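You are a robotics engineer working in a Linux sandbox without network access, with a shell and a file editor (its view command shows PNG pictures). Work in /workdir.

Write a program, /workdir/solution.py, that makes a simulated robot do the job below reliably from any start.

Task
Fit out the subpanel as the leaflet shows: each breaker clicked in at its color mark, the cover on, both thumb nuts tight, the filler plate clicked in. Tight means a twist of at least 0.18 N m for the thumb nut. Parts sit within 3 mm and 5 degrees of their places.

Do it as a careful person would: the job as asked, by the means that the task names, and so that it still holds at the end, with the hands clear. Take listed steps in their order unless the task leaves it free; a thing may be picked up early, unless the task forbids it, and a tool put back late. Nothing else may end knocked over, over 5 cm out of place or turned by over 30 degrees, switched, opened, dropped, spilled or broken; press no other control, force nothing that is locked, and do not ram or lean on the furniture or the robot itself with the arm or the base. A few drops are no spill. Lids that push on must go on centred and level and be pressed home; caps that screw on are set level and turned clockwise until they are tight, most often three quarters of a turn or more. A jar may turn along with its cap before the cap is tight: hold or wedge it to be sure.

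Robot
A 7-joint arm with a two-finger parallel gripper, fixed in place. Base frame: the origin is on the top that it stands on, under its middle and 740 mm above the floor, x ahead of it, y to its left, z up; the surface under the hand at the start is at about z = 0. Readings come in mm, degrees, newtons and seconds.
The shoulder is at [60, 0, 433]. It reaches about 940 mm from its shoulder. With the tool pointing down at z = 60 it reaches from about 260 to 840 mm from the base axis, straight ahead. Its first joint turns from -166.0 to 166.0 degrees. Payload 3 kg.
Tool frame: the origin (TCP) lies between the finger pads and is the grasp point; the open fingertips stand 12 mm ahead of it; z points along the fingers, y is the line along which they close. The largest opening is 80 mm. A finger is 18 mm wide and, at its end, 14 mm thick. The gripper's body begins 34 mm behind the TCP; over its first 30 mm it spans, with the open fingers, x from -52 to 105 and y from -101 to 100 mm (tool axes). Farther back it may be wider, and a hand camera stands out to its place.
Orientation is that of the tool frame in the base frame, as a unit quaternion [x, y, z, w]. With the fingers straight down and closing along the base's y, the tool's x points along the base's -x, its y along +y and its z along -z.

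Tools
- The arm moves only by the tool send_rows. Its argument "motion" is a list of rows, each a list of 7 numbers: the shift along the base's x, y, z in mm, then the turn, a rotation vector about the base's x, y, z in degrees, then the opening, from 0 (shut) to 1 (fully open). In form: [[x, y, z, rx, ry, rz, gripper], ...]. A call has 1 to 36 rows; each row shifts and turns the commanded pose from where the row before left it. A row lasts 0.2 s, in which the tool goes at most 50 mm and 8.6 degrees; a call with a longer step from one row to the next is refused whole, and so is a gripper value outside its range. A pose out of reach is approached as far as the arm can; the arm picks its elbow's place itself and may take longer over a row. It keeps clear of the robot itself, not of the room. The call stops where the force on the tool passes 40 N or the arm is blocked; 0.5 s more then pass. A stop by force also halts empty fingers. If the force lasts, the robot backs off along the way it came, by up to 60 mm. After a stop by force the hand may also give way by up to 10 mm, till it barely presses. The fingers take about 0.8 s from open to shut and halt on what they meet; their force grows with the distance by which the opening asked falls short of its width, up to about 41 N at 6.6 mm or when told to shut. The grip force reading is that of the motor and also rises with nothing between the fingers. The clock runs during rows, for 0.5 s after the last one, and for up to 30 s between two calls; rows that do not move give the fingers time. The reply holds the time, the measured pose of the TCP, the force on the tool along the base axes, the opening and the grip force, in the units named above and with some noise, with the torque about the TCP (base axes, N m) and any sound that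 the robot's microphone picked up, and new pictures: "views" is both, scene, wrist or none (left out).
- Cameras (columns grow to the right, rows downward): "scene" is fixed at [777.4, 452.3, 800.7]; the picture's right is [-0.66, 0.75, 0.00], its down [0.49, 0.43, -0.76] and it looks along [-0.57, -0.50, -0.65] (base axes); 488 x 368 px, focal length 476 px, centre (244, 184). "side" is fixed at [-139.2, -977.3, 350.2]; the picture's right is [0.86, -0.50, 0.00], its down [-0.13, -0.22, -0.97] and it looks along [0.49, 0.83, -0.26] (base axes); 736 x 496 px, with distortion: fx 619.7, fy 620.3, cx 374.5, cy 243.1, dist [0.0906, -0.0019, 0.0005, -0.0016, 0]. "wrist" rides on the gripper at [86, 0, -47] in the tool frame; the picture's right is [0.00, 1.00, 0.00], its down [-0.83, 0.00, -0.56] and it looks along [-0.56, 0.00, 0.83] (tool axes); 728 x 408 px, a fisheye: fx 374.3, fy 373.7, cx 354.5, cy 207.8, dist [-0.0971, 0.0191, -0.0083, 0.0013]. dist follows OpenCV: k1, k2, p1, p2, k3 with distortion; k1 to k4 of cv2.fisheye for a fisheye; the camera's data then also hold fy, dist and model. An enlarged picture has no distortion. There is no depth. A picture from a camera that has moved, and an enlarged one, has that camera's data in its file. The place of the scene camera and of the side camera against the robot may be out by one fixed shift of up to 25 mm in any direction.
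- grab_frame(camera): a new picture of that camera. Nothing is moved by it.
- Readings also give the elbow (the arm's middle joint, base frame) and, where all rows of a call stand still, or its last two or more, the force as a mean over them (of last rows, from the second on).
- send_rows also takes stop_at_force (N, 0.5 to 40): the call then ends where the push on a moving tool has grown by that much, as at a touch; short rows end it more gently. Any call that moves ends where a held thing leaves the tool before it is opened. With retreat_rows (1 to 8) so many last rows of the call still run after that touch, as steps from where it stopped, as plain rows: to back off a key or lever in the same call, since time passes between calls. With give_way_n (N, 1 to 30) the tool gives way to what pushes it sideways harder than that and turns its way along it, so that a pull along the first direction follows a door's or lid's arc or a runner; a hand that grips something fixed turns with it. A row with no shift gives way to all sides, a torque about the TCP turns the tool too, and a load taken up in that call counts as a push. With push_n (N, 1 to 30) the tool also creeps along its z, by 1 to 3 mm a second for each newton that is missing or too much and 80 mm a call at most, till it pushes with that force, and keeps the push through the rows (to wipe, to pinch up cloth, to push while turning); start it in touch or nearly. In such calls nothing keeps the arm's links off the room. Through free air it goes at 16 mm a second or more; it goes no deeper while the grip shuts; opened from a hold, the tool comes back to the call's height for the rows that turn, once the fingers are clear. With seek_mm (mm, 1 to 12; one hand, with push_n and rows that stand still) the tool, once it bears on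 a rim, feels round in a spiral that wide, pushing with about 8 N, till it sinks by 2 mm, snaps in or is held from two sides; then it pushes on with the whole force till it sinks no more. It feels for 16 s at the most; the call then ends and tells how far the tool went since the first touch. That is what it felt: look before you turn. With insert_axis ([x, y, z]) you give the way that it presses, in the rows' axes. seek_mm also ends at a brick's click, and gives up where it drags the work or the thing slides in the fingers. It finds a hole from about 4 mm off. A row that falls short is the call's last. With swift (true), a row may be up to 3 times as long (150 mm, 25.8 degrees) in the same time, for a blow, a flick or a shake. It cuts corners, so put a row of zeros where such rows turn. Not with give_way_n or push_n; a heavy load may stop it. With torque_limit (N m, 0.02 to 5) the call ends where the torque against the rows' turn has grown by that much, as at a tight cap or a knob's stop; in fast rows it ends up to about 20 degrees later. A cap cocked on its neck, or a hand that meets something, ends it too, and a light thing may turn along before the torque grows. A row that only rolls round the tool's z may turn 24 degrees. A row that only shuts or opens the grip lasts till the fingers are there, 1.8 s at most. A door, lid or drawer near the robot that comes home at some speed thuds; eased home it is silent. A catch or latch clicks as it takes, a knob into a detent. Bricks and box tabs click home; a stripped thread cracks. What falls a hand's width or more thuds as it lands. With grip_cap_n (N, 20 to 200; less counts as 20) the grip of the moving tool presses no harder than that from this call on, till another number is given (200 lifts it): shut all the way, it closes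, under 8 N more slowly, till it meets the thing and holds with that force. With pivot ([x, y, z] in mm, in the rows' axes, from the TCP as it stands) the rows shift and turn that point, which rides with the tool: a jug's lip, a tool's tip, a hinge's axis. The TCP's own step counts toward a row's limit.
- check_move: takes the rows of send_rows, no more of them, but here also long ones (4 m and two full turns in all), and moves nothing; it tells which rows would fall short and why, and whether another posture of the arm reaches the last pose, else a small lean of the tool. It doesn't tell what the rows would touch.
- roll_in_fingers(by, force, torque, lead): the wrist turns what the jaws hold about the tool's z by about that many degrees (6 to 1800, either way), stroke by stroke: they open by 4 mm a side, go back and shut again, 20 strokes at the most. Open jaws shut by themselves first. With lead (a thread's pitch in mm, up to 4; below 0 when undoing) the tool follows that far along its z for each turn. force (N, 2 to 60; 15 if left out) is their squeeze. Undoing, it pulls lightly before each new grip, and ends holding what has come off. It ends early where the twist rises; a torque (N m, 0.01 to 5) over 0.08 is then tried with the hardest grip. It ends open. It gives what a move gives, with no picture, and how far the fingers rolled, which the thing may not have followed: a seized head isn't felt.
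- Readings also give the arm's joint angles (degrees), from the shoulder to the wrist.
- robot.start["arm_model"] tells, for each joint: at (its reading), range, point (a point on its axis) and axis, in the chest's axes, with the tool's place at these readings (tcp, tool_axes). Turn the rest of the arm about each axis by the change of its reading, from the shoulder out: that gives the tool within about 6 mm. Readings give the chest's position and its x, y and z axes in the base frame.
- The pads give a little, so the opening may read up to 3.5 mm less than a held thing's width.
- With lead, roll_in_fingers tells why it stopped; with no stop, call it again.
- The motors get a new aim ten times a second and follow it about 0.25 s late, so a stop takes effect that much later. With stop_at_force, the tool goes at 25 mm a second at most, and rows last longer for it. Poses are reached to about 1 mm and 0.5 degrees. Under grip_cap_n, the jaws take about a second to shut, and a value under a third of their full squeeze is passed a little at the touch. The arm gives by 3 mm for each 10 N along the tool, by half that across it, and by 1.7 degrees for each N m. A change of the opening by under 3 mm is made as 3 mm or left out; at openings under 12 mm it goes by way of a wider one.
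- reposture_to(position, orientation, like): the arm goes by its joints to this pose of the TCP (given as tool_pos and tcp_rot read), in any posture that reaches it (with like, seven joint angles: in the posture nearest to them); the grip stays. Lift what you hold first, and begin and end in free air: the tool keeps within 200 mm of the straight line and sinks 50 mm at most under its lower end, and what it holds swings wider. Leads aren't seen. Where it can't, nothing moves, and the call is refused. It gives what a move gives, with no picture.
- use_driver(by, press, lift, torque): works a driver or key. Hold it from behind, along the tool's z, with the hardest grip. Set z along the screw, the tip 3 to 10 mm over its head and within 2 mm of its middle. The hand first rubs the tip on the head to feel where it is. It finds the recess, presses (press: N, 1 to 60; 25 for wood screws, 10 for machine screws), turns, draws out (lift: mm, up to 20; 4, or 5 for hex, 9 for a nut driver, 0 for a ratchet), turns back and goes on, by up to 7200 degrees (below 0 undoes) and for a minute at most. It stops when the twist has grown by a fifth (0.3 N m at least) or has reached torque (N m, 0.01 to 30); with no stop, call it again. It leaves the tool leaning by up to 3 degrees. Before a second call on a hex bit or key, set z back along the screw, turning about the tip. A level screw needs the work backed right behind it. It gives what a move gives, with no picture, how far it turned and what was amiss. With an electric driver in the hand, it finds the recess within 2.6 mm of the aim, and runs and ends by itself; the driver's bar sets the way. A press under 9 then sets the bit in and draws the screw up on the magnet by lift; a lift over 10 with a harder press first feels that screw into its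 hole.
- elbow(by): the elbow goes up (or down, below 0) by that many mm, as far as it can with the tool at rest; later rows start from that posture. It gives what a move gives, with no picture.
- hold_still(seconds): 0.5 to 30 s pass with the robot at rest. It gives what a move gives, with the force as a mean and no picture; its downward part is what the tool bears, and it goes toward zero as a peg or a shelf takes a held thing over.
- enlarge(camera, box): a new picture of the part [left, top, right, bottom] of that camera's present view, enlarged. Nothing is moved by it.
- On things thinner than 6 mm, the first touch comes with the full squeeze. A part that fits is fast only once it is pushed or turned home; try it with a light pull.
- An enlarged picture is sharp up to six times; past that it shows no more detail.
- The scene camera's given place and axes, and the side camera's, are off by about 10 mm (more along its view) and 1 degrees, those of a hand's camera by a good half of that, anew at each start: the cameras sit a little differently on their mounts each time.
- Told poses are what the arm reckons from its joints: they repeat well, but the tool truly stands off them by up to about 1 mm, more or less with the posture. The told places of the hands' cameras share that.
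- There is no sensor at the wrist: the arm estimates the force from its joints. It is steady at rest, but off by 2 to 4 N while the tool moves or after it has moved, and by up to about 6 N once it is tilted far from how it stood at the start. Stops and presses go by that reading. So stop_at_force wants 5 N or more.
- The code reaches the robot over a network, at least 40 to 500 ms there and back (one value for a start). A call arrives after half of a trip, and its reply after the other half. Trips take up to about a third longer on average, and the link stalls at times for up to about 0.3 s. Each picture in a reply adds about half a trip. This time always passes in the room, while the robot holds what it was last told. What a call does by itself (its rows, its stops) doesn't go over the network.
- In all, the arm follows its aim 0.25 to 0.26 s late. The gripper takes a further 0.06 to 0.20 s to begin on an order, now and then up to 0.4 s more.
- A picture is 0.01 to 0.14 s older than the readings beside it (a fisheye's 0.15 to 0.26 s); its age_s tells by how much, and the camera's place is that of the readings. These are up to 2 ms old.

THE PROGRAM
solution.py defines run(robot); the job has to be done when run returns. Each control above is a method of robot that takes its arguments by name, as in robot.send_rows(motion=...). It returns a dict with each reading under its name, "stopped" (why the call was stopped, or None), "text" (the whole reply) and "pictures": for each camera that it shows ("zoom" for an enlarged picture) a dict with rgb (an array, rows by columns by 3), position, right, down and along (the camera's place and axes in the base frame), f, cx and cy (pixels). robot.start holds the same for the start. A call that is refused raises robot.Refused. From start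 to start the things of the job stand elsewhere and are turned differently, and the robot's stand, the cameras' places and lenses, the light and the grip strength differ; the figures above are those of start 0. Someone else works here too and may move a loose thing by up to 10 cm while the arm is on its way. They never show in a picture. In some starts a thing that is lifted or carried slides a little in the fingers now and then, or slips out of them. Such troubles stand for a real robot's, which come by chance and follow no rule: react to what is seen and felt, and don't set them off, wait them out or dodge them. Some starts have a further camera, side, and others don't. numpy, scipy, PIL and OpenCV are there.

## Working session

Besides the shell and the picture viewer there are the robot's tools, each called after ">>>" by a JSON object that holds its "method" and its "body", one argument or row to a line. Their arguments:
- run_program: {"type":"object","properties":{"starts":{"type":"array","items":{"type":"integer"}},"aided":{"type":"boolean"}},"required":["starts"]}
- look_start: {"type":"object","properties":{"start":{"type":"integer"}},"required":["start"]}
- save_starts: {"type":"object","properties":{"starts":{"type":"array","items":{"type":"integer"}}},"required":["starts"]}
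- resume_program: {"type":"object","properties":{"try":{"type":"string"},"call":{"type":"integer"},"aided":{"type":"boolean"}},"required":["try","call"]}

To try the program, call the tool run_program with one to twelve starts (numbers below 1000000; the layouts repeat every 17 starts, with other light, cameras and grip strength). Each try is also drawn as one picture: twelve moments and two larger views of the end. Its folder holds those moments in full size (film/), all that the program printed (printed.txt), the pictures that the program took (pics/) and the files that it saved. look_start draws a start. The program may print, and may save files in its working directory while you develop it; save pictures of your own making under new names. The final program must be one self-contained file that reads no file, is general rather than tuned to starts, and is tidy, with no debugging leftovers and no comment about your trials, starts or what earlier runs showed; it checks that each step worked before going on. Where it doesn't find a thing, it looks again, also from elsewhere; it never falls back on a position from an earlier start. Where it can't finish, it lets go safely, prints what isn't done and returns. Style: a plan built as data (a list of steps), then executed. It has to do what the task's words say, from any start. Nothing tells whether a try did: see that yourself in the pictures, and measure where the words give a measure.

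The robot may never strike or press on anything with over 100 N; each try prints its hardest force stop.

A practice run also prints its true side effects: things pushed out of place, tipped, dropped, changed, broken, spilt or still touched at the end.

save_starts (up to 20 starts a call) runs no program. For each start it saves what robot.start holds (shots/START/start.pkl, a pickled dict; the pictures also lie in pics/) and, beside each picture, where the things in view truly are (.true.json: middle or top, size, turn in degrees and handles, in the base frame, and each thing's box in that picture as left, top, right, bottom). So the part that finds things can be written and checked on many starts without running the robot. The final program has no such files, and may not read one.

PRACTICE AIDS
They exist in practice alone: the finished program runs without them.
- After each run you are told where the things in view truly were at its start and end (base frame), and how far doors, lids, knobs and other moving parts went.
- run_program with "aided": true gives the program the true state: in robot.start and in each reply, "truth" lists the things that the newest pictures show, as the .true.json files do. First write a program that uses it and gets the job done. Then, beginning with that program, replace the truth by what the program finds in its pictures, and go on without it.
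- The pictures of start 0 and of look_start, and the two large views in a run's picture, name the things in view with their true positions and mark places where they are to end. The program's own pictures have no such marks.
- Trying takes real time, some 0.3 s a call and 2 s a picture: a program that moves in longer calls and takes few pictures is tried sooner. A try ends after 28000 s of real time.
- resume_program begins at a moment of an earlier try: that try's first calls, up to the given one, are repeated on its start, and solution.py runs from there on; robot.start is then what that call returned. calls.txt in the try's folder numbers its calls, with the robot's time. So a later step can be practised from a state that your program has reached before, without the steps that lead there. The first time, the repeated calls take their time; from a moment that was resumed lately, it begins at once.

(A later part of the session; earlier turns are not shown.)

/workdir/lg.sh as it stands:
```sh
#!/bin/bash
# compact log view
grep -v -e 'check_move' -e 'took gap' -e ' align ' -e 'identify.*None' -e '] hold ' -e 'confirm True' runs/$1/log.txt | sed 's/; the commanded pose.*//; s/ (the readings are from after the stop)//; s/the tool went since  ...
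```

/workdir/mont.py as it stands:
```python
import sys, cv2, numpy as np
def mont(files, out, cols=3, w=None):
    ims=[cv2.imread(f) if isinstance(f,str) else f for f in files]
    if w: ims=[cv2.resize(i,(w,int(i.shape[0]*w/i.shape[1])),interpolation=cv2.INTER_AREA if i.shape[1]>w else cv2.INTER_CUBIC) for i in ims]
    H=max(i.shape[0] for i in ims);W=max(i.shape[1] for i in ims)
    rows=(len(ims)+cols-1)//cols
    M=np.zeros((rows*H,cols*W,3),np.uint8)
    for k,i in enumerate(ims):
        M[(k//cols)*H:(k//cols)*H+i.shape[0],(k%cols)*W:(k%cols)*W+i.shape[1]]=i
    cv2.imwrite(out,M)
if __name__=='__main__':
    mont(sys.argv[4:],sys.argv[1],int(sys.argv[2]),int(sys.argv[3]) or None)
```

```bash
cd /workdir && bash lg.sh 035_start7000 190; cat paths_035.txt
```

```text
[585 t0 p1] LEG the right thumb nut final cost 27 tilt 0 w 25 [675. 142.   8.] -> [455. 371. 101.] [ 14.  40.  -1. 107.   1.  33. -48.] 0.3s
[589 t1095 p2] LEG the right thumb nut stage cost 28 tilt 44 w 25 [674. 140.   8.] -> [621. 144.  17.] [ 13.  43.  15. 106. -73.  57. -40.] 3.7s
[592 t1104 p3] LEG the right thumb nut final cost 27 tilt 0 w 25 [673. 141.   8.] -> [455. 371. 101.] [ 14.  40.  -1. 108.   1.  32. -48.] 0.3s
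[595 t1109 p4] LEG the right thumb nut stage cost 28 tilt 44 w 25 [674. 140.   8.] -> [621. 144.  17.] [ 13.  43.  15. 106. -73.  57. -40.] 3.7s
[598 t1118 p5] LEG the right thumb nut final cost 27 tilt 0 w 25 [673. 141.   8.] -> [455. 371. 101.] [ 14.  40.  -1. 108.   1.  32. -48.] 0.3s
[601 t1123 p6] LEG the right thumb nut stage cost 28 tilt 44 w 25 [674. 140.   8.] -> [621. 144.  17.] [ 27.  54.  -0.  83. -40.  72. -40.] 3.8s
[604 t1131 p7] LEG the right thumb nut final cost 27 tilt 0 w 25 [674. 141.   8.] -> [455. 371. 101.] [ 14.  40.  -1. 108.   1.  32. -48.] 0.3s
[607 t1135 p8] LEG the right thumb nut stage cost 28 tilt 44 w 25 [674. 140.   8.] -> [621. 144.  17.] [ 13.  43.  15. 106. -73.  57. -40.] 3.6s
[610 t1144 p9] LEG the right thumb nut final cost 27 tilt 0 w 25 [673. 141.   8.] -> [455. 371. 101.] [ 14.  40.  -1. 108.   1.  32. -48.] 0.3s
[613 t1149 p10] LEG the right thumb nut stage cost 28 tilt 44 w 25 [674. 140.   8.] -> [621. 144.  17.] [ 13.  43.  14. 106. -73.  57. -40.] 3.7s
[616 t1158 p11] LEG the right thumb nut final cost 27 tilt 0 w 25 [673. 141.   8.] -> [455. 371. 101.] [ 14.  40.  -1. 108.   1.  32. -48.] 0.3s
[619 t1163 p12] LEG the right thumb nut stage cost 28 tilt 44 w 25 [674. 140.   8.] -> [621. 144.  17.] [ 13.  43.  15. 106. -73.  57. -40.] 3.9s
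[622 t1172 p13] LEG the right thumb nut final cost 27 tilt 0 w 25 [673. 141.   8.] -> [455. 371. 101.] [ 14.  40.  -1. 108.   1.  32. -48.] 0.3s
[625 t1178 p14] LEG the right thumb nut stage cost 28 tilt 44 w 25 [674. 140.   8.] -> [621. 144.  17.] [ 27.  54.  -0.  83. -40.  72. -40.] 3.7s
[628 t1186 p15] LEG the right thumb nut final cost 27 tilt 0 w 25 [674. 141.   8.] -> [455. 371. 101.] [ 14.  40.  -1. 108.   1.  32. -48.] 0.3s
[631 t1190 p16] LEG the right thumb nut stage cost 28 tilt 44 w 25 [674. 140.   8.] -> [621. 144.  17.] [ 27.  54.  -0.  83. -40.  72. -40.] 3.7s
[634 t1198 p17] LEG the right thumb nut final cost 27 tilt 0 w 25 [674. 141.   8.] -> [455. 371. 101.] [ 14.  40.  -1. 108.   1.  32. -48.] 0.3s
[637 t1203 p18] LEG the right thumb nut stage cost 28 tilt 44 w 25 [674. 141.   8.] -> [621. 144.  17.] [ 13.  43.  15. 106. -73.  57. -40.] 3.9s
[640 t1212 p19] LEG the right thumb nut final cost 27 tilt 0 w 25 [673. 141.   8.] -> [455. 371. 101.] [ 14.  40.  -1. 108.   1.  32. -48.] 0.3s
[643 t1217 p20] LEG the right thumb nut stage cost 28 tilt 44 w 25 [674. 140.   8.] -> [621. 144.  17.] [ 27.  54.  -0.  83. -40.  72. -40.] 3.8s
[646 t1225 p21] LEG the right thumb nut final cost 27 tilt 0 w 25 [674. 141.   8.] -> [455. 371. 101.] [ 14.  40.  -1. 108.   1.  32. -48.] 0.3s
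[649 t1230 p22] LEG the right thumb nut stage cost 28 tilt 44 w 25 [674. 140.   8.] -> [621. 144.  17.] [ 27.  54.  -0.  83. -40.  72. -40.] 3.4s
[652 t1238 p23] LEG the right thumb nut final cost 27 tilt 0 w 25 [674. 141.   8.] -> [455. 371. 101.] [ 14.  40.  -1. 108.   1.  32. -48.] 0.3s
[655 t1242 p24] LEG the right thumb nut stage cost 28 tilt 44 w 25 [674. 140.   8.] -> [621. 144.  17.] [ 27.  54.  -0.  83. -40.  72. -40.] 3.2s
[658 t1249 p25] LEG the right thumb nut final cost 27 tilt 0 w 25 [674. 141.   8.] -> [455. 371. 101.] [ 14.  40.  -1. 108.   1.  32. -48.] 0.3s
[661 t1254 p26] LEG the right thumb nut stage cost 28 tilt 44 w 25 [674. 140.   8.] -> [621. 144.  17.] [ 13.  43.  15. 106. -73.  57. -40.] 3.5s
[664 t1262 p27] LEG the right thumb nut final cost 27 tilt 0 w 25 [673. 141.   8.] -> [455. 371. 101.] [ 14.  40.  -1. 108.   1.  32. -48.] 0.3s
[667 t1268 p28] LEG the right thumb nut stage cost 28 tilt 44 w 25 [674. 140.   8.] -> [621. 144.  17.] [ 13.  43.  15. 106. -73.  57. -40.] 3.7s
[670 t1276 p29] LEG the right thumb nut final cost 27 tilt 0 w 25 [673. 141.   8.] -> [455. 371. 101.] [ 14.  40.  -1. 108.   1.  32. -48.] 0.3s
[673 t1282 p30] LEG the right thumb nut stage cost 28 tilt 44 w 25 [674. 140.   8.] -> [621. 144.  17.] [ 27.  54.  -0.  83. -40.  72. -40.] 3.5s
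[676 t1290 p31] STEP the right thumb nut False real 734
[676 t1290 p31] LEG the right thumb nut final cost 27 tilt 0 w 25 [674. 141.   8.] -> [455. 371. 101.] [ 14.  40.  -1. 108.   1.  32. -48.] 0.3s
[679 t1294 p32] LEG the right thumb nut stage cost 28 tilt 44 w 25 [674. 140.   8.] -> [621. 144.  17.] [ 27.  54.  -0.  83. -40.  72. -40.] 3.7s
[682 t1302 p33] LEG the right thumb nut final cost 27 tilt 0 w 25 [674. 141.   8.] -> [455. 371. 101.] [ 14.  40.  -1. 108.   1.  32. -48.] 0.3s
[685 t1306 p34] LEG the right thumb nut stage cost 28 tilt 44 w 25 [674. 140.   8.] -> [621. 144.  17.] [ 27.  54.  -0.  83. -40.  72. -40.] 3.5s
[688 t1314 p35] LEG the right thumb nut final cost 27 tilt 0 w 25 [674. 141.   8.] -> [455. 371. 101.] [ 14.  40.  -1. 108.   1.  32. -48.] 0.3s
[691 t1319 p36] LEG the right thumb nut stage cost 28 tilt 44 w 25 [674. 141.   8.] -> [621. 144.  17.] [ 27.  54.  -0.  83. -40.  72. -40.] 3.6s
[694 t1326 p37] LEG the right thumb nut final cost 27 tilt 0 w 25 [674. 141.   8.] -> [455. 371. 101.] [ 14.  40.  -1. 108.   1.  32. -48.] 0.3s
[697 t1331 p38] LEG the right thumb nut stage cost 28 tilt 44 w 25 [674. 140.   8.] -> [621. 144.  17.] [ 13.  43.  15. 106. -73.  57. -40.] 3.5s
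[700 t1340 p39] LEG the right thumb nut final cost 27 tilt 0 w 25 [673. 141.   8.] -> [455. 371. 101.] [ 14.  40.  -1. 108.   1.  32. -48.] 0.3s
[703 t1345 p40] LEG the right thumb nut stage cost 28 tilt 44 w 25 [674. 140.   8.] -> [621. 144.  17.] [ 27.  54.  -0.  83. -40.  72. -40.] 3.4s
[706 t1352 p41] LEG the right thumb nut final cost 27 tilt 0 w 25 [674. 141.   8.] -> [455. 371. 101.] [ 14.  40.  -1. 108.   1.  32. -48.] 0.3s
[709 t1357 p42] LEG the right thumb nut stage cost 28 tilt 44 w 25 [674. 141.   8.] -> [621. 144.  17.] [ 27.  54.  -0.  83. -40.  72. -40.] 3.6s
[712 t1365 p43] LEG the right thumb nut final cost 27 tilt 0 w 25 [674. 141.   8.] -> [455. 371. 101.] [ 14.  40.  -1. 108.   1.  32. -48.] 0.3s
[715 t1369 p44] LEG the right thumb nut stage cost 28 tilt 44 w 25 [674. 141.   8.] -> [621. 144.  17.] [ 13.  43.  15. 106. -73.  57. -40.] 3.3s
[718 t1378 p45] LEG the right thumb nut final cost 27 tilt 0 w 25 [673. 141.   8.] -> [455. 371. 101.] [ 14.  40.  -1. 108.   1.  32. -48.] 0.3s
[721 t1383 p46] LEG the right thumb nut stage cost 28 tilt 44 w 25 [674. 140.   8.] -> [621. 144.  17.] [ 27.  54.  -0.  83. -40.  72. -40.] 3.5s
[724 t1391 p47] LEG the right thumb nut final cost 27 tilt 0 w 25 [674. 141.   8.] -> [455. 371. 101.] [ 14.  40.  -1. 108.   1.  32. -48.] 0.3s
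[727 t1395 p48] LEG the right thumb nut stage cost 28 tilt 44 w 25 [674. 140.   8.] -> [621. 144.  17.] [ 27.  54.  -0.  83. -40.  72. -40.] 3.5s
[730 t1403 p49] LEG the right thumb nut final cost 27 tilt 0 w 25 [674. 141.   8.] -> [455. 371. 101.] [ 14.  40.  -1. 108.   1.  32. -48.] 0.3s
[733 t1408 p50] LEG the right thumb nut stage cost 28 tilt 44 w 25 [674. 141.   8.] -> [621. 144.  17.] [ 27.  54.  -0.  83. -40.  72. -40.] 3.7s
[736 t1416 p51] LEG the right thumb nut final cost 27 tilt 0 w 25 [674. 141.   8.] -> [455. 371. 101.] [ 14.  40.  -1. 108.   1.  32. -48.] 0.3s
[739 t1420 p52] LEG the right thumb nut stage cost 28 tilt 44 w 25 [674. 140.   8.] -> [621. 144.  17.] [ 27.  54.  -0.  83. -40.  72. -40.] 3.6s
[742 t1428 p53] LEG the right thumb nut final cost 27 tilt 0 w 25 [674. 141.   8.] -> [455. 371. 101.] [ 14.  40.  -1. 108.   1.  32. -48.] 0.3s
[745 t1432 p54] LEG the right thumb nut stage cost 28 tilt 44 w 25 [674. 140.   8.] -> [621. 144.  17.] [ 27.  54.  -0.  83. -40.  72. -40.] 3.4s
[748 t1440 p55] LEG the right thumb nut final cost 27 tilt 0 w 25 [674. 141.   8.] -> [455. 371. 101.] [ 14.  40.  -1. 108.   1.  32. -48.] 0.3s
[751 t1444 p56] LEG the right thumb nut stage cost 28 tilt 44 w 25 [674. 140.   8.] -> [621. 144.  17.] [ 13.  43.  15. 106. -73.  57. -40.] 3.6s
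[754 t1453 p57] LEG the right thumb nut final cost 27 tilt 0 w 25 [673. 141.   8.] -> [455. 371. 101.] [ 14.  40.  -1. 108.   1.  32. -48.] 0.3s
[757 t1458 p58] LEG the right thumb nut stage cost 28 tilt 44 w 25 [674. 140.   8.] -> [621. 144.  17.] [ 27.  54.  -0.  83. -40.  72. -40.] 3.7s
[760 t1466 p59] LEG the right thumb nut final cost 27 tilt 0 w 25 [674. 141.   8.] -> [455. 371. 101.] [ 14.  40.  -1. 108.   1.  32. -48.] 0.3s
[763 t1471 p60] LEG the right thumb nut stage cost 28 tilt 44 w 25 [674. 140.   8.] -> [621. 144.  17.] [ 27.  54.  -0.  83. -40.  72. -40.] 3.6s
[766 t1478 p61] STEP the right thumb nut False real 1334
[766 t1478 p61] LEG the right thumb nut final cost 27 tilt 0 w 25 [674. 141.   8.] -> [455. 371. 101.] [ 14.  40.  -1. 108.   1.  32. -48.] 0.3s
[769 t1483 p62] LEG the right thumb nut stage cost 28 tilt 44 w 25 [674. 140.   8.] -> [621. 144.  17.] [ 13.  43.  15. 106. -73.  57. -40.] 3.7s
[772 t1492 p63] LEG the right thumb nut final cost 27 tilt 0 w 25 [673. 140.   8.] -> [455. 371. 101.] [ 14.  40.  -1. 108.   1.  32. -48.] 0.3s
[775 t1497 p64] LEG the right thumb nut stage cost 28 tilt 44 w 25 [674. 140.   8.] -> [621. 144.  17.] [ 13.  43.  15. 106. -73.  57. -40.] 3.7s
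[778 t1506 p65] LEG the right thumb nut final cost 27 tilt 0 w 25 [673. 141.   8.] -> [455. 371. 101.] [ 14.  40.  -1. 108.   1.  32. -48.] 0.3s
[781 t1511 p66] LEG the right thumb nut stage cost 28 tilt 44 w 25 [674. 141.   8.] -> [621. 144.  17.] [ 27.  54.  -0.  83. -40.  72. -40.] 3.5s
[784 t1518 p67] LEG the right thumb nut final cost 27 tilt 0 w 25 [674. 141.   8.] -> [455. 371. 101.] [ 14.  40.  -1. 108.   1.  32. -48.] 0.3s
[787 t1523 p68] LEG the right thumb nut stage cost 28 tilt 44 w 25 [674. 141.   8.] -> [621. 144.  17.] [ 27.  54.  -0.  83. -40.  72. -40.] 3.7s
[790 t1531 p69] LEG the right thumb nut final cost 27 tilt 0 w 25 [674. 141.   8.] -> [455. 371. 101.] [ 14.  40.  -1. 108.   1.  32. -48.] 0.3s
[793 t1535 p70] LEG the right thumb nut stage cost 28 tilt 44 w 25 [674. 140.   8.] -> [621. 144.  17.] [ 13.  43.  15. 106. -73.  57. -40.] 3.5s
[796 t1544 p71] LEG the right thumb nut final cost 27 tilt 0 w 25 [673. 141.   8.] -> [455. 371. 101.] [ 14.  40.  -1. 108.   1.  32. -48.] 0.3s
[799 t1549 p72] LEG the right thumb nut stage cost 28 tilt 44 w 25 [674. 141.   8.] -> [621. 144.  17.] [ 27.  54.  -0.  83. -40.  72. -40.] 3.7s
[802 t1557 p73] LEG the right thumb nut final cost 27 tilt 0 w 25 [674. 141.   8.] -> [455. 371. 101.] [ 14.  40.  -1. 108.   1.  32. -48.] 0.3s
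[805 t1562 p74] LEG the right thumb nut stage cost 28 tilt 44 w 25 [674. 140.   8.] -> [621. 144.  17.] [ 13.  43.  15. 106. -73.  57. -40.] 3.5s
[808 t1570 p75] LEG the right thumb nut final cost 27 tilt 0 w 25 [673. 141.   8.] -> [455. 371. 101.] [ 14.  40.  -1. 108.   1.  32. -48.] 0.3s
[811 t1575 p76] LEG the right thumb nut stage cost 28 tilt 44 w 25 [674. 140.   8.] -> [621. 144.  17.] [ 13.  43.  15. 106. -73.  57. -40.] 3.5s
[814 t1584 p77] LEG the right thumb nut final cost 27 tilt 0 w 25 [673. 141.   8.] -> [455. 371. 101.] [ 14.  40.  -1. 108.   1.  32. -48.] 0.3s
[817 t1589 p78] LEG the right thumb nut stage cost 28 tilt 44 w 25 [674. 140.   8.] -> [621. 144.  17.] [ 13.  43.  15. 106. -73.  57. -40.] 3.7s
[820 t1598 p79] LEG the right thumb nut final cost 27 tilt 0 w 25 [673. 141.   8.] -> [455. 371. 101.] [ 14.  40.  -1. 108.   1.  32. -48.] 0.3s
[823 t1603 p80] LEG the right thumb nut stage cost 28 tilt 44 w 25 [674. 140.   8.] -> [621. 144.  17.] [ 13.  43.  15. 106. -73.  57. -40.] 3.6s
[826 t1611 p81] LEG the right thumb nut final cost 27 tilt 0 w 25 [673. 140.   8.] -> [455. 371. 101.] [ 14.  40.  -1. 108.   1.  32. -48.] 0.3s
[829 t1617 p82] LEG the right thumb nut stage cost 28 tilt 44 w 25 [674. 140.   8.] -> [621. 144.  17.] [ 27.  54.  -0.  83. -40.  72. -40.] 3.7s
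[832 t1625 p83] LEG the right thumb nut final cost 27 tilt 0 w 25 [674. 141.   8.] -> [455. 371. 101.] [ 14.  40.  -1. 108.   1.  32. -48.] 0.2s
[835 t1629 p84] LEG the right thumb nut stage cost 28 tilt 44 w 25 [675. 141.   8.] -> [621. 144.  17.] [ 27.  54.  -0.  83. -40.  72. -40.] 3.5s
[838 t1637 p85] LEG the right thumb nut final cost 27 tilt 0 w 25 [674. 141.   8.] -> [455. 371. 101.] [ 14.  40.  -1. 108.   1.  32. -48.] 0.3s
[841 t1641 p86] LEG the right thumb nut stage cost 28 tilt 44 w 25 [674. 140.   8.] -> [621. 144.  17.] [ 13.  43.  15. 106. -73.  57. -40.] 3.6s
[844 t1650 p87] LEG the right thumb nut final cost 27 tilt 0 w 25 [673. 141.   8.] -> [455. 371. 101.] [ 14.  40.  -1. 108.   1.  32. -48.] 0.3s
[847 t1655 p88] LEG the right thumb nut stage cost 28 tilt 44 w 25 [674. 141.   8.] -> [621. 144.  17.] [ 13.  43.  15. 106. -73.  57. -40.] 3.7s
[850 t1664 p89] LEG the right thumb nut final cost 27 tilt 0 w 25 [674. 141.   8.] -> [455. 371. 101.] [ 14.  40.  -1. 108.   1.  32. -48.] 0.3s
[853 t1669 p90] LEG the right thumb nut stage cost 28 tilt 44 w 25 [674. 140.   8.] -> [621. 144.  17.] [ 13.  43.  15. 106. -73.  57. -40.] 3.6s
[856 t1678 p91] STEP the right thumb nut False real 1976
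LEFT ['the right thumb nut', 'the filler plate', 'the last check of the breakers'] []
0  b:F r:HUF g:UF r:UF b:UF y:F c:F t:F t:F f:F t866 cpu23 	    b0.50 r0.50 g0.52 r0.48 b0.34 y0.95 c0.23 t0.30 t0.30 f0.49
1  b:HUF r:UF g:F r:F b:HUF y:UF c:F t:F t:F f:F t858 cpu62 	    b0.46 r0.46 g0.70 r0.33 b0.30 y0.28 c0.16 t0.27 t0.20 f0.32
2  b:UF r:F g:DFAIL r:HUF b:DUF y:UF g:DHUF c:F t:F t:UF f:DF t897 cpu16 	    b0.29 r0.26 r0.24 b0.20 y0.19 g0.24 c0.13 t0.33 t0.15 f0.17
3  b:UF r:UF g:HUF r:F b:HUF y:UF c:F t:F t:F f:F t871 cpu19 	    b0.48 r0.41 g0.31 r0.27 b0.23 y0.28 c0.36 t0.28 t0.28 f0.27
4  b:UF r:UF g:UF r:HUF b:DHUF y:UF c:F t:F t:F f:UF t949 cpu25 	    b0.20 r0.17 g0.34 r0.44 b0.43 y0.42 c0.28 t0.13 t0.34 f0.34
5  b:HUF r:F g:DDHUF r:F b:DHUF y:UF c:F t:UF t:UF f:UF t908 cpu13 	    b0.24 r0.23 g0.23 r0.20 b0.19 y0.18 c0.18 t0.20 t0.15 f0.17
6  b:HUF r:F g:HUF r:F b:HUF y:F c:F t:F t:F f:UF t834 cpu14 	    b0.28 r0.37 g0.19 r0.25 b0.23 y0.22 c0.14 t0.27 t0.16 f0.20
7  b:UF r:F g:HUF r:UF b:HUF y:HUF c:F t:F t:F f:F t885 cpu13 	    b0.43 r0.61 g0.32 r0.22 b0.23 y0.27 c0.22 t0.26 t0.26 f0.26
8  b:UF r:UF g:UF r:UF b:UF y:UF c:F t:F t:F f:F t825 cpu13 	    b0.37 r0.32 g0.25 r0.25 b0.30 y0.28 c0.28 t0.25 t0.28 f0.27
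9  b:UF r:F g:F r:UF b:HUF y:UF c:F t:F t:UF f:F t805 cpu20 	    b0.31 r0.27 g0.24 r0.22 b0.21 y0.20 c0.13 t0.23 t0.15 f0.19
10  b:F r:HUF g:F r:HUF b:UF y:F c:F t:F t:F f:F t845 cpu45 	    b0.63 r0.95 g0.52 r0.46 b0.49 y0.26 c0.18 t0.28 t0.33 f0.32
11  b:UF r:F g:UF r:UF b:UF y:UF c:F t:F t:UF f:F t772 cpu17 	    b0.25 r0.24 g0.30 r0.20 b0.19 y0.18 c0.19 t0.27 t0.15 f0.17
12  b:F r:UF g:UF r:UF b:HUF y:UF c:F t:F t:F f:F t861 cpu18 	    b0.57 r0.24 g0.33 r0.35 b0.40 y0.24 c0.28 t0.23 t0.33 f0.39
13  b:UF r:UF g:HUF r:HUF b:HUF y:UF c:F t:UF t:UF f:UF t925 cpu18 	    b0.34 r0.29 g0.22 r0.21 b0.19 y0.18 c0.19 t0.20 t0.15 f0.17
14  b:UF r:UF g:FAIL r:HUF b:UF y:HUF g:DHUF c:F t:F t:UF f:F t912 cpu23 	    b0.30 r0.27 r0.31 b0.28 y0.27 g0.25 c0.21 t0.46 t0.20 f0.18
15  b:UF r:F g:HUF r:F b:UF y:UF c:UF t:F t:UF f:UF t854 cpu13 	    b0.30 r0.27 g0.28 r0.22 b0.21 y0.20 c0.21 t0.30 t0.16 f0.19
16  b:HUF r:F g:HUF r:UF b:UF y:UF c:F t:F t:UF f:F t872 cpu15 	    b0.34 r0.47 g0.24 r0.27 b0.25 y0.23 c0.14 t0.26 t0.17 f0.22
```

View /workdir/runs/035_start7000/film.png

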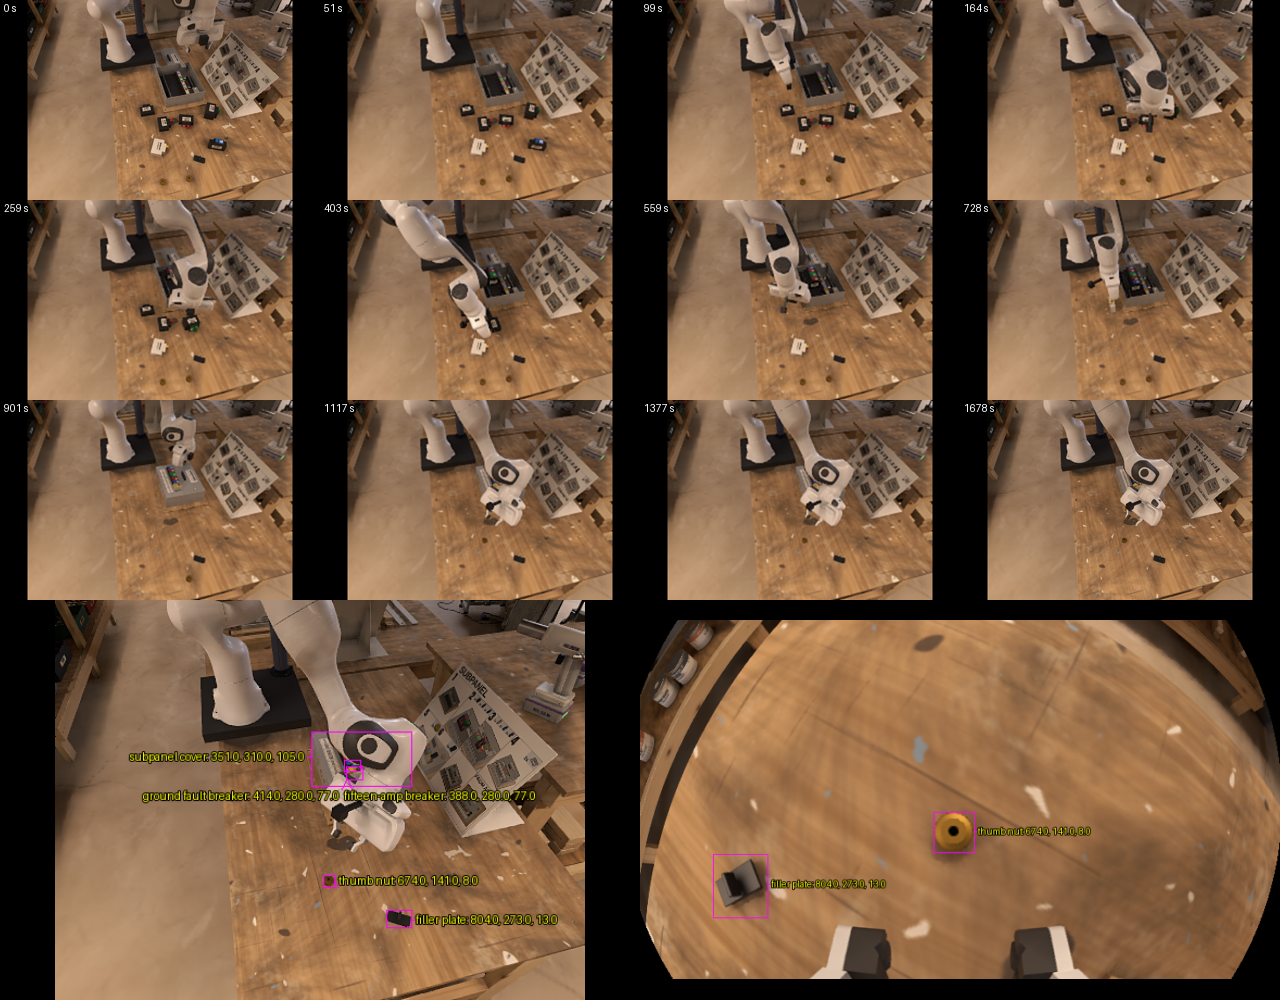

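```bash
cd /workdir && for r in runs/034_start70*; do echo $r $(grep -o 'real [0-9]*' $r/log.txt | tail -1) calls $(wc -l < $r/calls.txt) $(stat -c %y $r/log.txt | cut -c12-19) $(stat -c %y $r/film.png | cut -c12-19) $(stat -c %y $r/solution.py | cut -c12-19); done; ls -la --time-style=full-iso runs/035_start7000 | head -20; grep -e 'confirm' runs/035_start7000/log.txt | head -8; cat n2.py; uptime
```

```text
runs/034_start7000 real 11226 calls 1347 21:15:12 00:00:00 18:08:04
runs/034_start7001 real 3691 calls 639 19:09:32 00:00:00 18:07:59
runs/034_start7002 real 3017 calls 558 18:58:31 00:00:00 18:08:13
runs/034_start7003 real 4065 calls 676 19:14:44 00:00:00 18:06:57
runs/034_start7004 real 3293 calls 543 19:04:29 00:00:00 18:09:35
runs/034_start7005 real 3766 calls 625 19:12:14 00:00:00 18:09:27
runs/034_start7006 real 3424 calls 639 19:06:27 00:00:00 18:09:21
runs/034_start7007 real 4230 calls 696 19:21:01 00:00:00 18:09:28
runs/034_start7008 real 3673 calls 624 19:08:08 00:00:00 18:06:53
runs/034_start7009 real 4151 calls 696 19:17:26 00:00:00 18:08:13
runs/034_start7010 real 3825 calls 607 19:10:43 00:00:00 18:06:56
runs/034_start7011 real 3819 calls 624 19:10:36 00:00:00 18:06:56
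total 1996
drwxr-xr-x   4 agent agent    4096 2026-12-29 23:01:34.937181231 +0000 .
drwxr-xr-x 147 agent agent    4096 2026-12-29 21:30:12.737427430 +0000 ..
-rw-r--r--   1 agent agent   19128 1970-01-01 00:00:00.000000000 +0000 calls.txt
drwxr-xr-x   2 agent agent    4096 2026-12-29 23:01:34.865181234 +0000 film
-rw-r--r--   1 agent agent 1467398 1970-01-01 00:00:00.000000000 +0000 film.png
-rw-r--r--   1 agent agent   21695 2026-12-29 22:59:50.505185921 +0000 log.txt
-rw-r--r--   1 agent agent   19556 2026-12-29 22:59:49.309185975 +0000 moves.txt
drwxr-xr-x   2 agent agent    4096 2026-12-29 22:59:49.261678390 +0000 pics
-rw-r--r--   1 agent agent       0 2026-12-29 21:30:13.309533343 +0000 printed.txt
-rw-r--r--   1 agent agent  120111 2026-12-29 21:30:12.745100014 +0000 solution.py
-rw-r--r--   1 agent agent    3278 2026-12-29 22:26:57.063474496 +0000 state_585.pkl
-rw-r--r--   1 agent agent    3312 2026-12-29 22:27:13.541613939 +0000 state_589.pkl
-rw-r--r--   1 agent agent    3312 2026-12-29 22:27:44.509611329 +0000 state_592.pkl
-rw-r--r--   1 agent agent    3312 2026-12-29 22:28:01.029975525 +0000 state_595.pkl
-rw-r--r--   1 agent agent    3312 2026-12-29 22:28:26.313527886 +0000 state_598.pkl
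-rw-r--r--   1 agent agent    3312 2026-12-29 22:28:41.275602152 +0000 state_601.pkl
-rw-r--r--   1 agent agent    3312 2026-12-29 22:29:22.026878912 +0000 state_604.pkl
-rw-r--r--   1 agent agent    3312 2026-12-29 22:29:35.636393393 +0000 state_607.pkl
-rw-r--r--   1 agent agent    3312 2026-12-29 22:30:10.195872756 +0000 state_610.pkl
[589 t1095 p2] confirm True thumb nut [0.9 0.5] moved [ 16.1 180. ] [674.12 140.2    7.99] 
[592 t1104 p3] confirm True thumb nut [0.88 0.46] moved [ 16. 180.] [673.26 140.68   8.  ] 
[595 t1109 p4] confirm True thumb nut [0.89 0.51] moved [ 16. 180.] [674.1  140.4    7.99] 
[598 t1118 p5] confirm True thumb nut [0.88 0.46] moved [ 16. 180.] [673.43 140.65   8.  ] 
[601 t1123 p6] confirm True thumb nut [0.89 0.51] moved [ 16. 180.] [674.4  140.45   8.  ] 
[604 t1131 p7] confirm True thumb nut [0.89 0.42] moved [ 16. 180.] [673.7  141.17   8.  ] 
[607 t1135 p8] confirm True thumb nut [0.9  0.51] moved [ 16. 180.] [674.2  140.49   8.  ] 
[610 t1144 p9] confirm True thumb nut [0.89 0.46] moved [ 16. 180.] [673.26 140.73   8.  ] 
exec(open('dev.py').read())
import re
sh=SHAPES['thumb nut']
def pics(run): return sorted((f for f in glob.glob(f'{run}/pics/*.png') if '/000_' not in f),key=lambda f:int(f.split('/')[-1].split('_')[0]))
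for run in sys.argv[1:]:
    st=[f for f in glob.glob(run+'/state_*.pkl')]
    if not st: continue
    mount=pickle.load(open(st[0],'rb'))['mount']
    for l in open(run+'/log.txt'):
        m=re.match(r'\[\d+ t\d+ p(\d+)\] confirm (\w+) thumb nut \[.*?\] moved \[.*?\] \[(.*?)\]',l)
        if not m: continue
        c=np.array(m[3].split(),float); v=runpic(run[5:],int(m[1]),mount)
        ch=Chart(v,c,24.4+70,24.4/110+.5); out=[]
        for rest in sh.rests:
            e,s,su,T=locate(sh,ch,[flat(*c[:2],y)@rest for y in sh.headings(rest,15)],10); out.append((e,s,su))
        print(run[-4:],m[1],m[2],' | '.join(f'{e:4.0f} {s:.2f} {su:.2f}' for e,s,su in out),'  ',*[f'{o[0]*o[2]/(out[0][0]*out[0][2]+1e-9):.2f}' for o in out[1:]],flush=True)
 23:02:16 up 15:48,  0 users,  load average: 0.01, 0.12, 0.15
```

```bash
cd /workdir && diff -ru src_034 src | grep -v '^ ' | cut -c1-170; cat dev.py | head -60
```

```text
diff -ru src_034/c_shapes.py src/c_shapes.py
--- src_034/c_shapes.py	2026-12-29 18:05:07.869019490 +0000
+++ src/c_shapes.py	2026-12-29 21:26:53.361898922 +0000
@@ -53,6 +53,10 @@
+    def headings(self, T, step):
+        """The turns about the vertical, step degrees apart, that make a difference to the thing in pose T."""
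+        return [0] if self.round and abs(T[2, 2]) > 0.99 else range(0, 360, step)
+
@@ -97,6 +101,7 @@
+KNURL_WIDTH, KNURL_MIDDLE = 25.0, 9.75
@@ -140,10 +145,10 @@
-    rims = ((3.5, 12.3, 24), (14.4, 12.3, 24), (16, 12.2, 24), (16, 3.4, 12))
-    return Shape([("brass", b) for b in blocks], [("hole", box(-2, 2, -2, 2, 16, 16))],
-                 lines=[edge for rim in rims for edge in circle(0, 0, *rim)],
-                 pinches=[Pinch(1, 25, (0, 0, 15))], grain=2.6, round=True)
+    rims = ((0, 3.3, 12), (0, 8, 24), (3.5, 12.2, 24), (14.4, 12.3, 24), (16, 12.2, 24), (16, 3.4, 12))
+    return Shape([("brass", b) for b in blocks], [("hole", box(-2, 2, -2, 2, z, z)) for z in (0, 16)],
+                 lines=[edge for rim in rims for edge in circle(0, 0, *rim)], pinches=[Pinch(1, KNURL_WIDTH, (0, 0, 15))],
+                 rests=[turn("y", angle) for angle in (0, 90, 180)], grain=2.6, round=True)
diff -ru src_034/d_find.py src/d_find.py
--- src_034/d_find.py	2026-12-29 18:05:07.869115748 +0000
+++ src/d_find.py	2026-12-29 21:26:53.362670595 +0000
@@ -208,9 +208,9 @@
-    results, leeway = [], 0.01 if shape.round else 7.5
+    results = []
-        middle = pose(apply(T, shape.middle))
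+        middle, leeway = pose(apply(T, shape.middle)), 7.5 if len(shape.headings(T, 15)) > 1 else 0.01
@@ -253,7 +253,7 @@
-        self.tumble = 0.001 if shape.round else 1.0  # a round part comes to lie level
+        self.tumble = 0.001 if shape.round else 1.0  # a round part is first looked for upright
@@ -314,11 +314,15 @@
-        T, support = refine(self.shape, views, T, [4] * 3 + [4 * self.tumble] * 3, (5, 2.5, 1.5, 1))
+        T, support = refine(self.shape, views, T, [4, 4, 4, 4 * self.tumble, 4 * self.tumble, 4], (5, 2.5, 1.5, 1))
-        return max((self.weigh(T) for T, in self.by_paints(region) + self.by_stickers(region)), key=lambda result: result[0])
+        shape, guesses = self.shape, [T for T, in self.by_paints(region) + self.by_stickers(region)]
+        if shape.round:
+            guesses += [pose(apply(guesses[0], shape.middle)) @ pose(turn=(turn("z", yaw) @ rest)[:3, :3]) @ pose(-shape.middle)
+                        for rest in shape.rests[1:] for yaw in shape.headings(rest, 20)]
+        return max(map(self.weigh, guesses), key=lambda result: result[0])
diff -ru src_034/f_plan.py src/f_plan.py
--- src_034/f_plan.py	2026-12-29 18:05:07.869050974 +0000
+++ src/f_plan.py	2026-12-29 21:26:53.361503552 +0000
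@@ -36,6 +36,7 @@
+        self.spoilt = []  # points at which a thing could not be set down
@@ -169,6 +170,13 @@
+def tipping_grips(lies):
+    """The grips that tip a nut from its head (180) or its rim (90) with the palm just clear of the bench at both ends."""
+    leanings = {180: ((44, 0, 6, -9), (26, 180, -5, -10)), 90: ((46, 0, 4, -8), (26, 180, 2, -9))}
+    return [Grip(shift(z=KNURL_MIDDLE) @ turn("y", tilt - lies) @ turn("z", roll) @ TOOL_DOWN @ shift(x, 0, z), KNURL_WIDTH)
+            for tilt, roll, x, z in leanings[lies]]
+
+
@@ -310,7 +318,7 @@
-        radius = np.linalg.norm(np.ptp(self.shape.bounds, axis=0)[:2]) / 2
+        radius = np.linalg.norm(apply(rest, corners(self.shape.bounds))[:, :2], axis=1).max()
@@ -319,16 +327,30 @@
-            if len(chosen) < 8 and all(np.linalg.norm(point - other) > 65 for other in chosen):
+            if len(chosen) < 8 and all(np.linalg.norm(point - other) > 65 for other in chosen + self.bench.spoilt):
-                yield [flat(*point, yaw) @ rest for yaw in ([0] if self.shape.round else range(0, 360, 30))]
+                yield [flat(*point, yaw) @ rest for yaw in self.shape.headings(rest, 30)]
+        if self.shape.round and start[2, 2] < 0.7:
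+            yield from self.tippings(start)
+            return
+    def tippings(self, start):
+        """Legs that tip a nut off its head or its rim, so far that it topples a quarter turn towards upright."""
+        lies = 180 if start[2, 2] < -0.5 else 90
+        spins = [turn("z", yaw) for yaw in (range(0, 360, 30) if lies == 180 else [0])]
+        for poses in self.stops(self.shape.resting(turn("y", lies - 68))):
+            if lies == 180:
+                poses = [goal for goal in poses if any(len(self.stances(self.shape.settled(goal) @ grip.hold, grip.opening, 4.0))
+                                                       for grip in tipping_grips(90))]
+            yield cheapest((self.carry(start, goal @ inv(spin), Grip(spin @ grip.hold, grip.width), False, 0.0)
+                            for grip, goal, spin in product(tipping_grips(lies), poses, spins)), 24)
+
diff -ru src_034/g_look.py src/g_look.py
--- src_034/g_look.py	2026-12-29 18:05:07.869095136 +0000
+++ src/g_look.py	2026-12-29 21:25:02.898896953 +0000
@@ -47,7 +47,8 @@
-        poses = [flat(*point[:2], yaw) @ rest for rest in shape.rests for yaw in ([0] if shape.round else range(0, 360, 15))]
+        rests = shape.rests[:1] if shape.round else shape.rests  # which way up a nut is, only a close look tells
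+        poses = [flat(*point[:2], yaw) @ rest for rest in rests for yaw in shape.headings(rest, 15)]
@@ -275,15 +276,17 @@
-        """Measures a thing anew from close by; tells whether it is still about where it was."""
+        """Measures anew from close by where a thing lies and which way round; tells whether it is still there."""
-        if "breaker" in thing.kind:
-            end_for_end = locate(shape, chart, [shape.settled(found[3] @ turn("z", 180))], 10)
-            found = end_for_end if end_for_end[0] * end_for_end[2] > 1.08 * found[0] * found[2] else found
+        rivals = [[shape.settled(found[3] @ turn("z", 180))]] if "breaker" in thing.kind else []
+        if shape.round:
+            rivals = [[flat(*thing.middle[:2], yaw) @ rest for yaw in shape.headings(rest, 15)] for rest in shape.rests]
+        for rival in (locate(shape, chart, poses, 10) for poses in rivals):
+            found = rival if rival[0] * rival[2] > 1.08 * found[0] * found[2] else found
diff -ru src_034/h_job.py src/h_job.py
--- src_034/h_job.py	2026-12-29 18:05:07.869073466 +0000
+++ src/h_job.py	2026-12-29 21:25:02.899101319 +0000
@@ -125,6 +125,7 @@
+            self.bench.spoilt.append(apply(goal, self.held.shape.middle)[:2])
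@@ -267,8 +268,11 @@
+        if hand.pose[2, 3] < (place @ self.hold)[2, 3] - 3.5:
+            self.held.pose = self.held.shape.settled(self.held.pose @ turn("y", 180))
+            raise Trouble("it meets no thread, as if it were upside down")
-        for _ in range(30):
+        for _ in range(26):
import sys,glob,pickle,time,json
for f in ('a_geom','b_arm','c_view','c_shapes','d_find','e_hand','f_plan','g_look','h_job'): exec(open(f'src/{f}.py').read())
from mont import mont
np.set_printoptions(suppress=True,precision=2,linewidth=170)
KIND={'fif':'blue breaker','twe':'red breaker','dou':'green breaker','gro':'yellow breaker','fil':'filler plate','thu':'thumb nut'}
def draw(view,items,w=None):
    im=(255*(view.rgb[:,:,::-1]/255.)**.75).astype(np.uint8).copy()
    for shape,T in items:
        P,_=edge_points(shape,2.); ok=~rays_blocked(apply(inv(T),view.eye),P,shape.boxes)
        for u in view.project(apply(T,P[ok])): cv2.circle(im,(int(round(u[0]*8)),int(round(u[1]*8))),8,(0,255,0),-1,cv2.LINE_AA,3)
    return im if w is None else cv2.resize(im,(w,w*im.shape[0]//im.shape[1]),interpolation=cv2.INTER_AREA)
def runpic(run,k,mount=np.eye(4),screens=()):
    fs=sorted((f for f in glob.glob(f'runs/{run}/pics/*.png') if '/000_' not in f),key=lambda f:int(f.split('/')[-1].split('_')[0]))
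    f=fs[k-1]; p=json.load(open(f[:-3]+'json')); p['rgb']=cv2.imread(f)[:,:,::-1].copy()
    return View(p,mount,screens)
def state(run,n=None):
    fs=sorted(glob.glob(f'runs/{run}/state_*.pkl'),key=lambda s:int(s.split('_')[-1][:-4]))
    return pickle.load(open(fs[0] if n is None else f'runs/{run}/state_{n}.pkl','rb'))
```

```bash
cd /workdir && for r in runs/03[0-4]_start[4-7]*; do echo -n "${r#runs/} $(tail -1 $r/calls.txt | cut -c1-24 | tr -s ' ') real=$(grep -so 'real [0-9]*' $r/log.txt | tail -1 | cut -c6-) "; (cat $r/printed.txt | tail -1; grep -s '^LEFT' $r/log.txt) | cut -c1-50 | tr '\n' ' '; echo; done; echo; echo "nut lowering heights:"; for r in runs/03[1-4]_start*; do [ -f $r/log.txt ] && awk '/LEG .*thumb nut final/{f=1} /LEG/&&!/thumb nut final/{f=0} f&&/\] lower /{printf "%s ",$5} f&&/\] feel /{printf "feel "}' $r/log.txt; done; echo; cat src/e_hand.py
```

```text
030_start4012 923 1916.8 s send_rows real= The subpanel is fitted out. 
030_start4013 618 1006.0 s send_rows real= The subpanel is fitted out. 
030_start4014 728 1412.5 s send_rows real= The subpanel is fitted out. 
030_start4015 606 1204.9 s send_rows real= The subpanel is fitted out. 
030_start4016 767 1367.9 s send_rows real= The subpanel is fitted out. 
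030_start4017 895 1435.5 s send_rows real= Not done: tightening a thumb nut, which is on its  
030_start4018 2064 3919.1 s send_rows real= Not done: the red breaker at slot 5; the blue brea 
030_start4019 1191 1888.4 s send_rows real= Not done: the right thumb nut; the filler plate; t 
030_start4020 584 973.7 s send_rows real= The subpanel is fitted out. 
030_start4021 650 1177.8 s send_rows real= The subpanel is fitted out. 
030_start4022 607 1040.4 s send_rows real= The subpanel is fitted out. 
030_start4023 568 904.6 s send_rows real= The subpanel is fitted out. 
031_start5000 221 327.8 s grab_frame real=1090 
031_start5001 209 400.9 s grab_frame real=788 
031_start5002 340 540.5 s grab_frame real=779 
031_start5003 399 607.4 s grab_frame real=1349 
031_start5004 247 461.8 s grab_frame real=960 
031_start5005 761 1398.4 s grab_frame real=635 
031_start5006 169 326.3 s send_rows real=1022 LEFT ['the blue breaker at slot 1', 'the red break 
031_start5007 458 776.3 s send_rows real=709 LEFT ['the blue breaker at slot 1', 'the red break 
031_start5008 183 289.3 s grab_frame real= 
031_start5009 285 490.4 s grab_frame real=900 
031_start5010 185 290.2 s grab_frame real=650 
031_start5011 432 694.4 s grab_frame real=1326 
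032_start5012 411 817.1 s send_rows real=2276 
032_start5013 594 1083.4 s enlarge real=3087 
032_start5014 810 1537.2 s send_rows real=4323 
032_start5015 1863 4202.0 s enlarge real=9597 LEFT ['the blue breaker at slot 1', 'the red break 
032_start5016 805 1760.6 s enlarge real=4755 
032_start5017 394 772.5 s send_rows real=2138 
032_start5018 495 921.3 s send_rows real=2522 
032_start5019 407 723.6 s send_rows real=2156 
032_start5020 871 1631.3 s send_rows real=4285 
032_start5021 1214 2960.4 s send_rows real=9033 
032_start5022 535 999.2 s enlarge real=2756 
032_start5023 747 1570.0 s send_rows real=4117 
033_start6003 657 1082.2 s send_rows real=3645 LEFT [] [] 
033_start6005 1678 4280.8 s send_rows real=14623 LEFT ['the green breaker at slot 3', 'the red brea 
033_start6006 883 1698.1 s send_rows real=5494 LEFT [] [] 
033_start6007 444 1233.2 s enlarge real=3111 LEFT ['the blue breaker at slot 1', 'the red break 
033_start6008 637 1170.4 s send_rows real=3916 LEFT [] [] 
033_start6011 544 994.1 s send_rows real=3327 LEFT [] [] 
033_start6012 584 983.3 s enlarge real=3273 LEFT ['the filler plate', 'the last check of the b 
033_start6013 721 1458.0 s send_rows real=4996 LEFT [] [] 
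033_start6014 714 1533.8 s send_rows real=5029 LEFT [] [] 
033_start6015 674 1345.5 s send_rows real=4422 LEFT [] [] 
033_start6016 604 1078.4 s send_rows real=3649 LEFT [] [] 
033_start6017 719 1235.8 s send_rows real=4011 LEFT [] [] 
034_start7000 1347 2502.2 s send_rows real=11226 LEFT [] ['tightening a thumb nut, which is on its  
034_start7001 639 1114.4 s send_rows real=3691 LEFT [] [] 
034_start7002 558 892.4 s send_rows real=3017 LEFT [] [] 
034_start7003 676 1283.2 s send_rows real=4065 LEFT [] [] 
034_start7004 543 985.0 s send_rows real=3293 LEFT [] [] 
034_start7005 625 1187.1 s send_rows real=3766 LEFT [] [] 
034_start7006 639 1066.9 s send_rows real=3424 LEFT [] [] 
034_start7007 696 1408.8 s hold_still real=4230 LEFT ['the red breaker at slot 5', 'pressing the b 
034_start7008 624 1101.9 s send_rows real=3673 LEFT [] [] 
034_start7009 696 1293.9 s send_rows real=4151 LEFT [] [] 
034_start7010 607 1134.5 s send_rows real=3825 LEFT [] [] 
034_start7011 624 1189.3 s send_rows real=3819 LEFT [] [] 

nut lowering heights:
0.2 0.2 -0.1 0.6 0.4 -0.5 0.8 -0.4 0.0 -0.2 0.0 0.0 0.2 0.0 0.3 0.0 0.4 1.7 feel -0.2 1.0 0.5 0.6 0.6 0.1 -0.1 0.4 -0.3 0.2 2.3 feel -2.7 2.2 feel -2.6 -4.7 -2.9 2.63 feel 0.4 0.4 0.1 0.2 0.3 0.0 0.4 0.4 -0.1 0.4 0.1 0.6 0.6 0.3 0.4 -0.4 0.4 0.2 -0.3 0.1 0.5 


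# --------------------------------------------------------------------------
# The hand: moving, gripping, looking
# --------------------------------------------------------------------------

class Trouble(Exception):
    """Something did not go as planned."""


class Knock(Trouble):
    """A gentle move ran into something hard."""


class Blocked(Trouble):
    """Something lies where the held thing is to go."""


class Hand:
    def __init__(self, robot):
        self.robot = robot
        self.reply = robot.start
        self.aim = self.pose
        self.opening = min(1.0, self.gap / FULL_GAP)
        self.mount = np.eye(4)
        self.lens = None
        self.stop = ""  # why the last move that fell short did so
        self.sounds = ""
        self.catches = 0  # how many were heard to take, less those heard to let go

    @property
    def pose(self):
        return pose(self.reply["tool_pos"], Rotation.from_quat(self.reply["tcp_rot"]).as_matrix())

    @property
    def joints(self):
        return np.array(self.reply["joint angles"], float)

    @property
    def gap(self):
        return self.reply["finger_gap"]

    @property
    def force(self):
        return np.array(self.reply.get("mean force", self.reply["force"]), float)

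    @property
    def clicked(self):
        """Whether a catch was heard to take, and not to let go again."""
        return self.sounds.rfind("snap") > self.sounds.rfind("pop")

    def call(self, control, **arguments):
        try:
            reply = getattr(self.robot, control)(**arguments)
        except self.robot.Refused as refusal:
            raise Trouble(f"{control} was refused: {refusal}") from None
        if "tool_pos" in reply:
            self.reply = reply
        heard = " ".join(line for line in reply["text"].splitlines() if line.startswith("heard"))
        self.sounds += heard
        self.catches += heard.count("snap") - heard.count("pop")
        return reply

    def rows(self, poses):
        return [np.r_[B[:3, 3] - A[:3, 3], rotvec(B[:3, :3] @ A[:3, :3].T), self.opening].round(5).tolist()
                for A, B in zip(poses, poses[1:])]

    def can_pass(self, waypoints):
        return not self.call("check_move", motion=self.rows([self.aim, *waypoints])).get("would fall short")

    def gentle_step(self, waypoints):
        """The longest row with which the joints turn slowly enough to halt softly at a touch."""
        most = hurry(np.vstack([self.joints, *follow(self.joints, fill_in([self.aim, *waypoints], 12))])).max()
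        return math.inf if most < 0.35 else max(1.0, 1.4 / most)

    def move(self, *waypoints, step=40.0, spin=8.0, rest=0, **options):
        """Takes the tool through the waypoints, step mm and spin degrees a row; tells whether it got there."""
        if "stop_at_force" in options:
            step = min(step, self.gentle_step(waypoints))
        rows = self.rows(fill_in([self.aim, *waypoints], step, spin)) if waypoints else []
        rows += [[0.0] * 6 + [self.opening]] * rest
        for first in range(0, len(rows), 36):
            reply = self.call("send_rows", motion=rows[first:first + 36], **options)
            if reply["stopped"] or "out of reach" in reply["text"]:
                if "left the tool" in str(reply["stopped"]):
                    self.call("hold_still", seconds=1)  # for the jaws to shut, so that their gap tells of the loss
                self.stop, self.aim = reply["stopped"] or "out of reach", self.pose
                if "passed its limit" in self.stop and options.get("stop_at_force", options.get("push_n", 40)) < 20:
                    raise Knock("it met something hard")
                return False
        if "push_n" in options:
            self.aim = self.pose
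        elif waypoints:
            self.aim = waypoints[-1]
        return True

    def go(self, *waypoints, **options):
        if not self.move(*waypoints, **options):
            raise Trouble(self.stop.split(";")[0])

    def creep(self, *waypoints):
        """Moves slowly, and gives up at a touch."""
        self.go(*waypoints, step=20, stop_at_force=8)

    def roll(self, degrees, spin, **options):
        """Rolls the tool about the fingers; tells whether it met no twist that stopped it."""
        self.move(*[self.aim @ turn("z", degrees * share) for share in (0.5, 1)], spin=spin, **options)
        return not self.reply["stopped"]

    def settle(self):
        """Lets the arm come to rest, and reckons further moves from where it truly is."""
        self.move(rest=2)
        self.aim = self.pose

    def jaws(self, width):
        if abs(width - self.opening * FULL_GAP) > 0.1:
            self.opening = width / FULL_GAP
            self.move(rest=1)

    def reposture(self, joints, splits=2):
        T = tool_at(joints)
        try:
            self.call("reposture_to", position=T[:3, 3].tolist(), like=joints.tolist(),
                      orientation=Rotation.from_matrix(T[:3, :3]).as_quat().tolist())
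        except Trouble:
            if not splits:
                raise
            self.reposture((self.joints + joints) / 2, splits - 1)
            self.reposture(joints, splits - 1)
        self.aim = self.pose if self.reply["stopped"] else T
        if self.reply["stopped"]:
            raise Trouble(f"the arm was stopped: {self.reply['stopped']}")

    def swing(self, joints, room):
        """Takes the empty hand to a posture, round the things in the room; tells whether there was a way."""
        if np.abs(joints - self.joints).max() < 0.5:
            return True
        route = find_route(self.joints, joints, PALM + fingers(self.opening * FULL_GAP), room)
        for posture in route:
            self.reposture(posture)
        return bool(route) and self.move(rest=1)

    def look(self, screens, points=None):
        """The whole picture, or the part of it round the points enlarged."""
        screens = [*screens, (self.pose, finger_boxes(self.gap) + PALM_BOXES)]
        if points is None:
            self.lens = View(self.call("grab_frame", camera="wrist")["pictures"]["wrist"], self.mount, screens)
            return self.lens
        pixels = self.lens.pixels(apply(inv(self.pose @ CAMERA_ON_TOOL @ self.mount), points))
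        low, high = pixels.min(0), pixels.max(0)
        half = np.minimum(max((high - low).max() / 2, 45), self.lens.size / 2)
        middle = np.clip((low + high) / 2, half, self.lens.size - half)
        frame = np.r_[middle - half, middle + half].round().astype(int).tolist()
        return View(self.call("enlarge", camera="wrist", box=frame)["pictures"]["zoom"], self.mount, screens)
```

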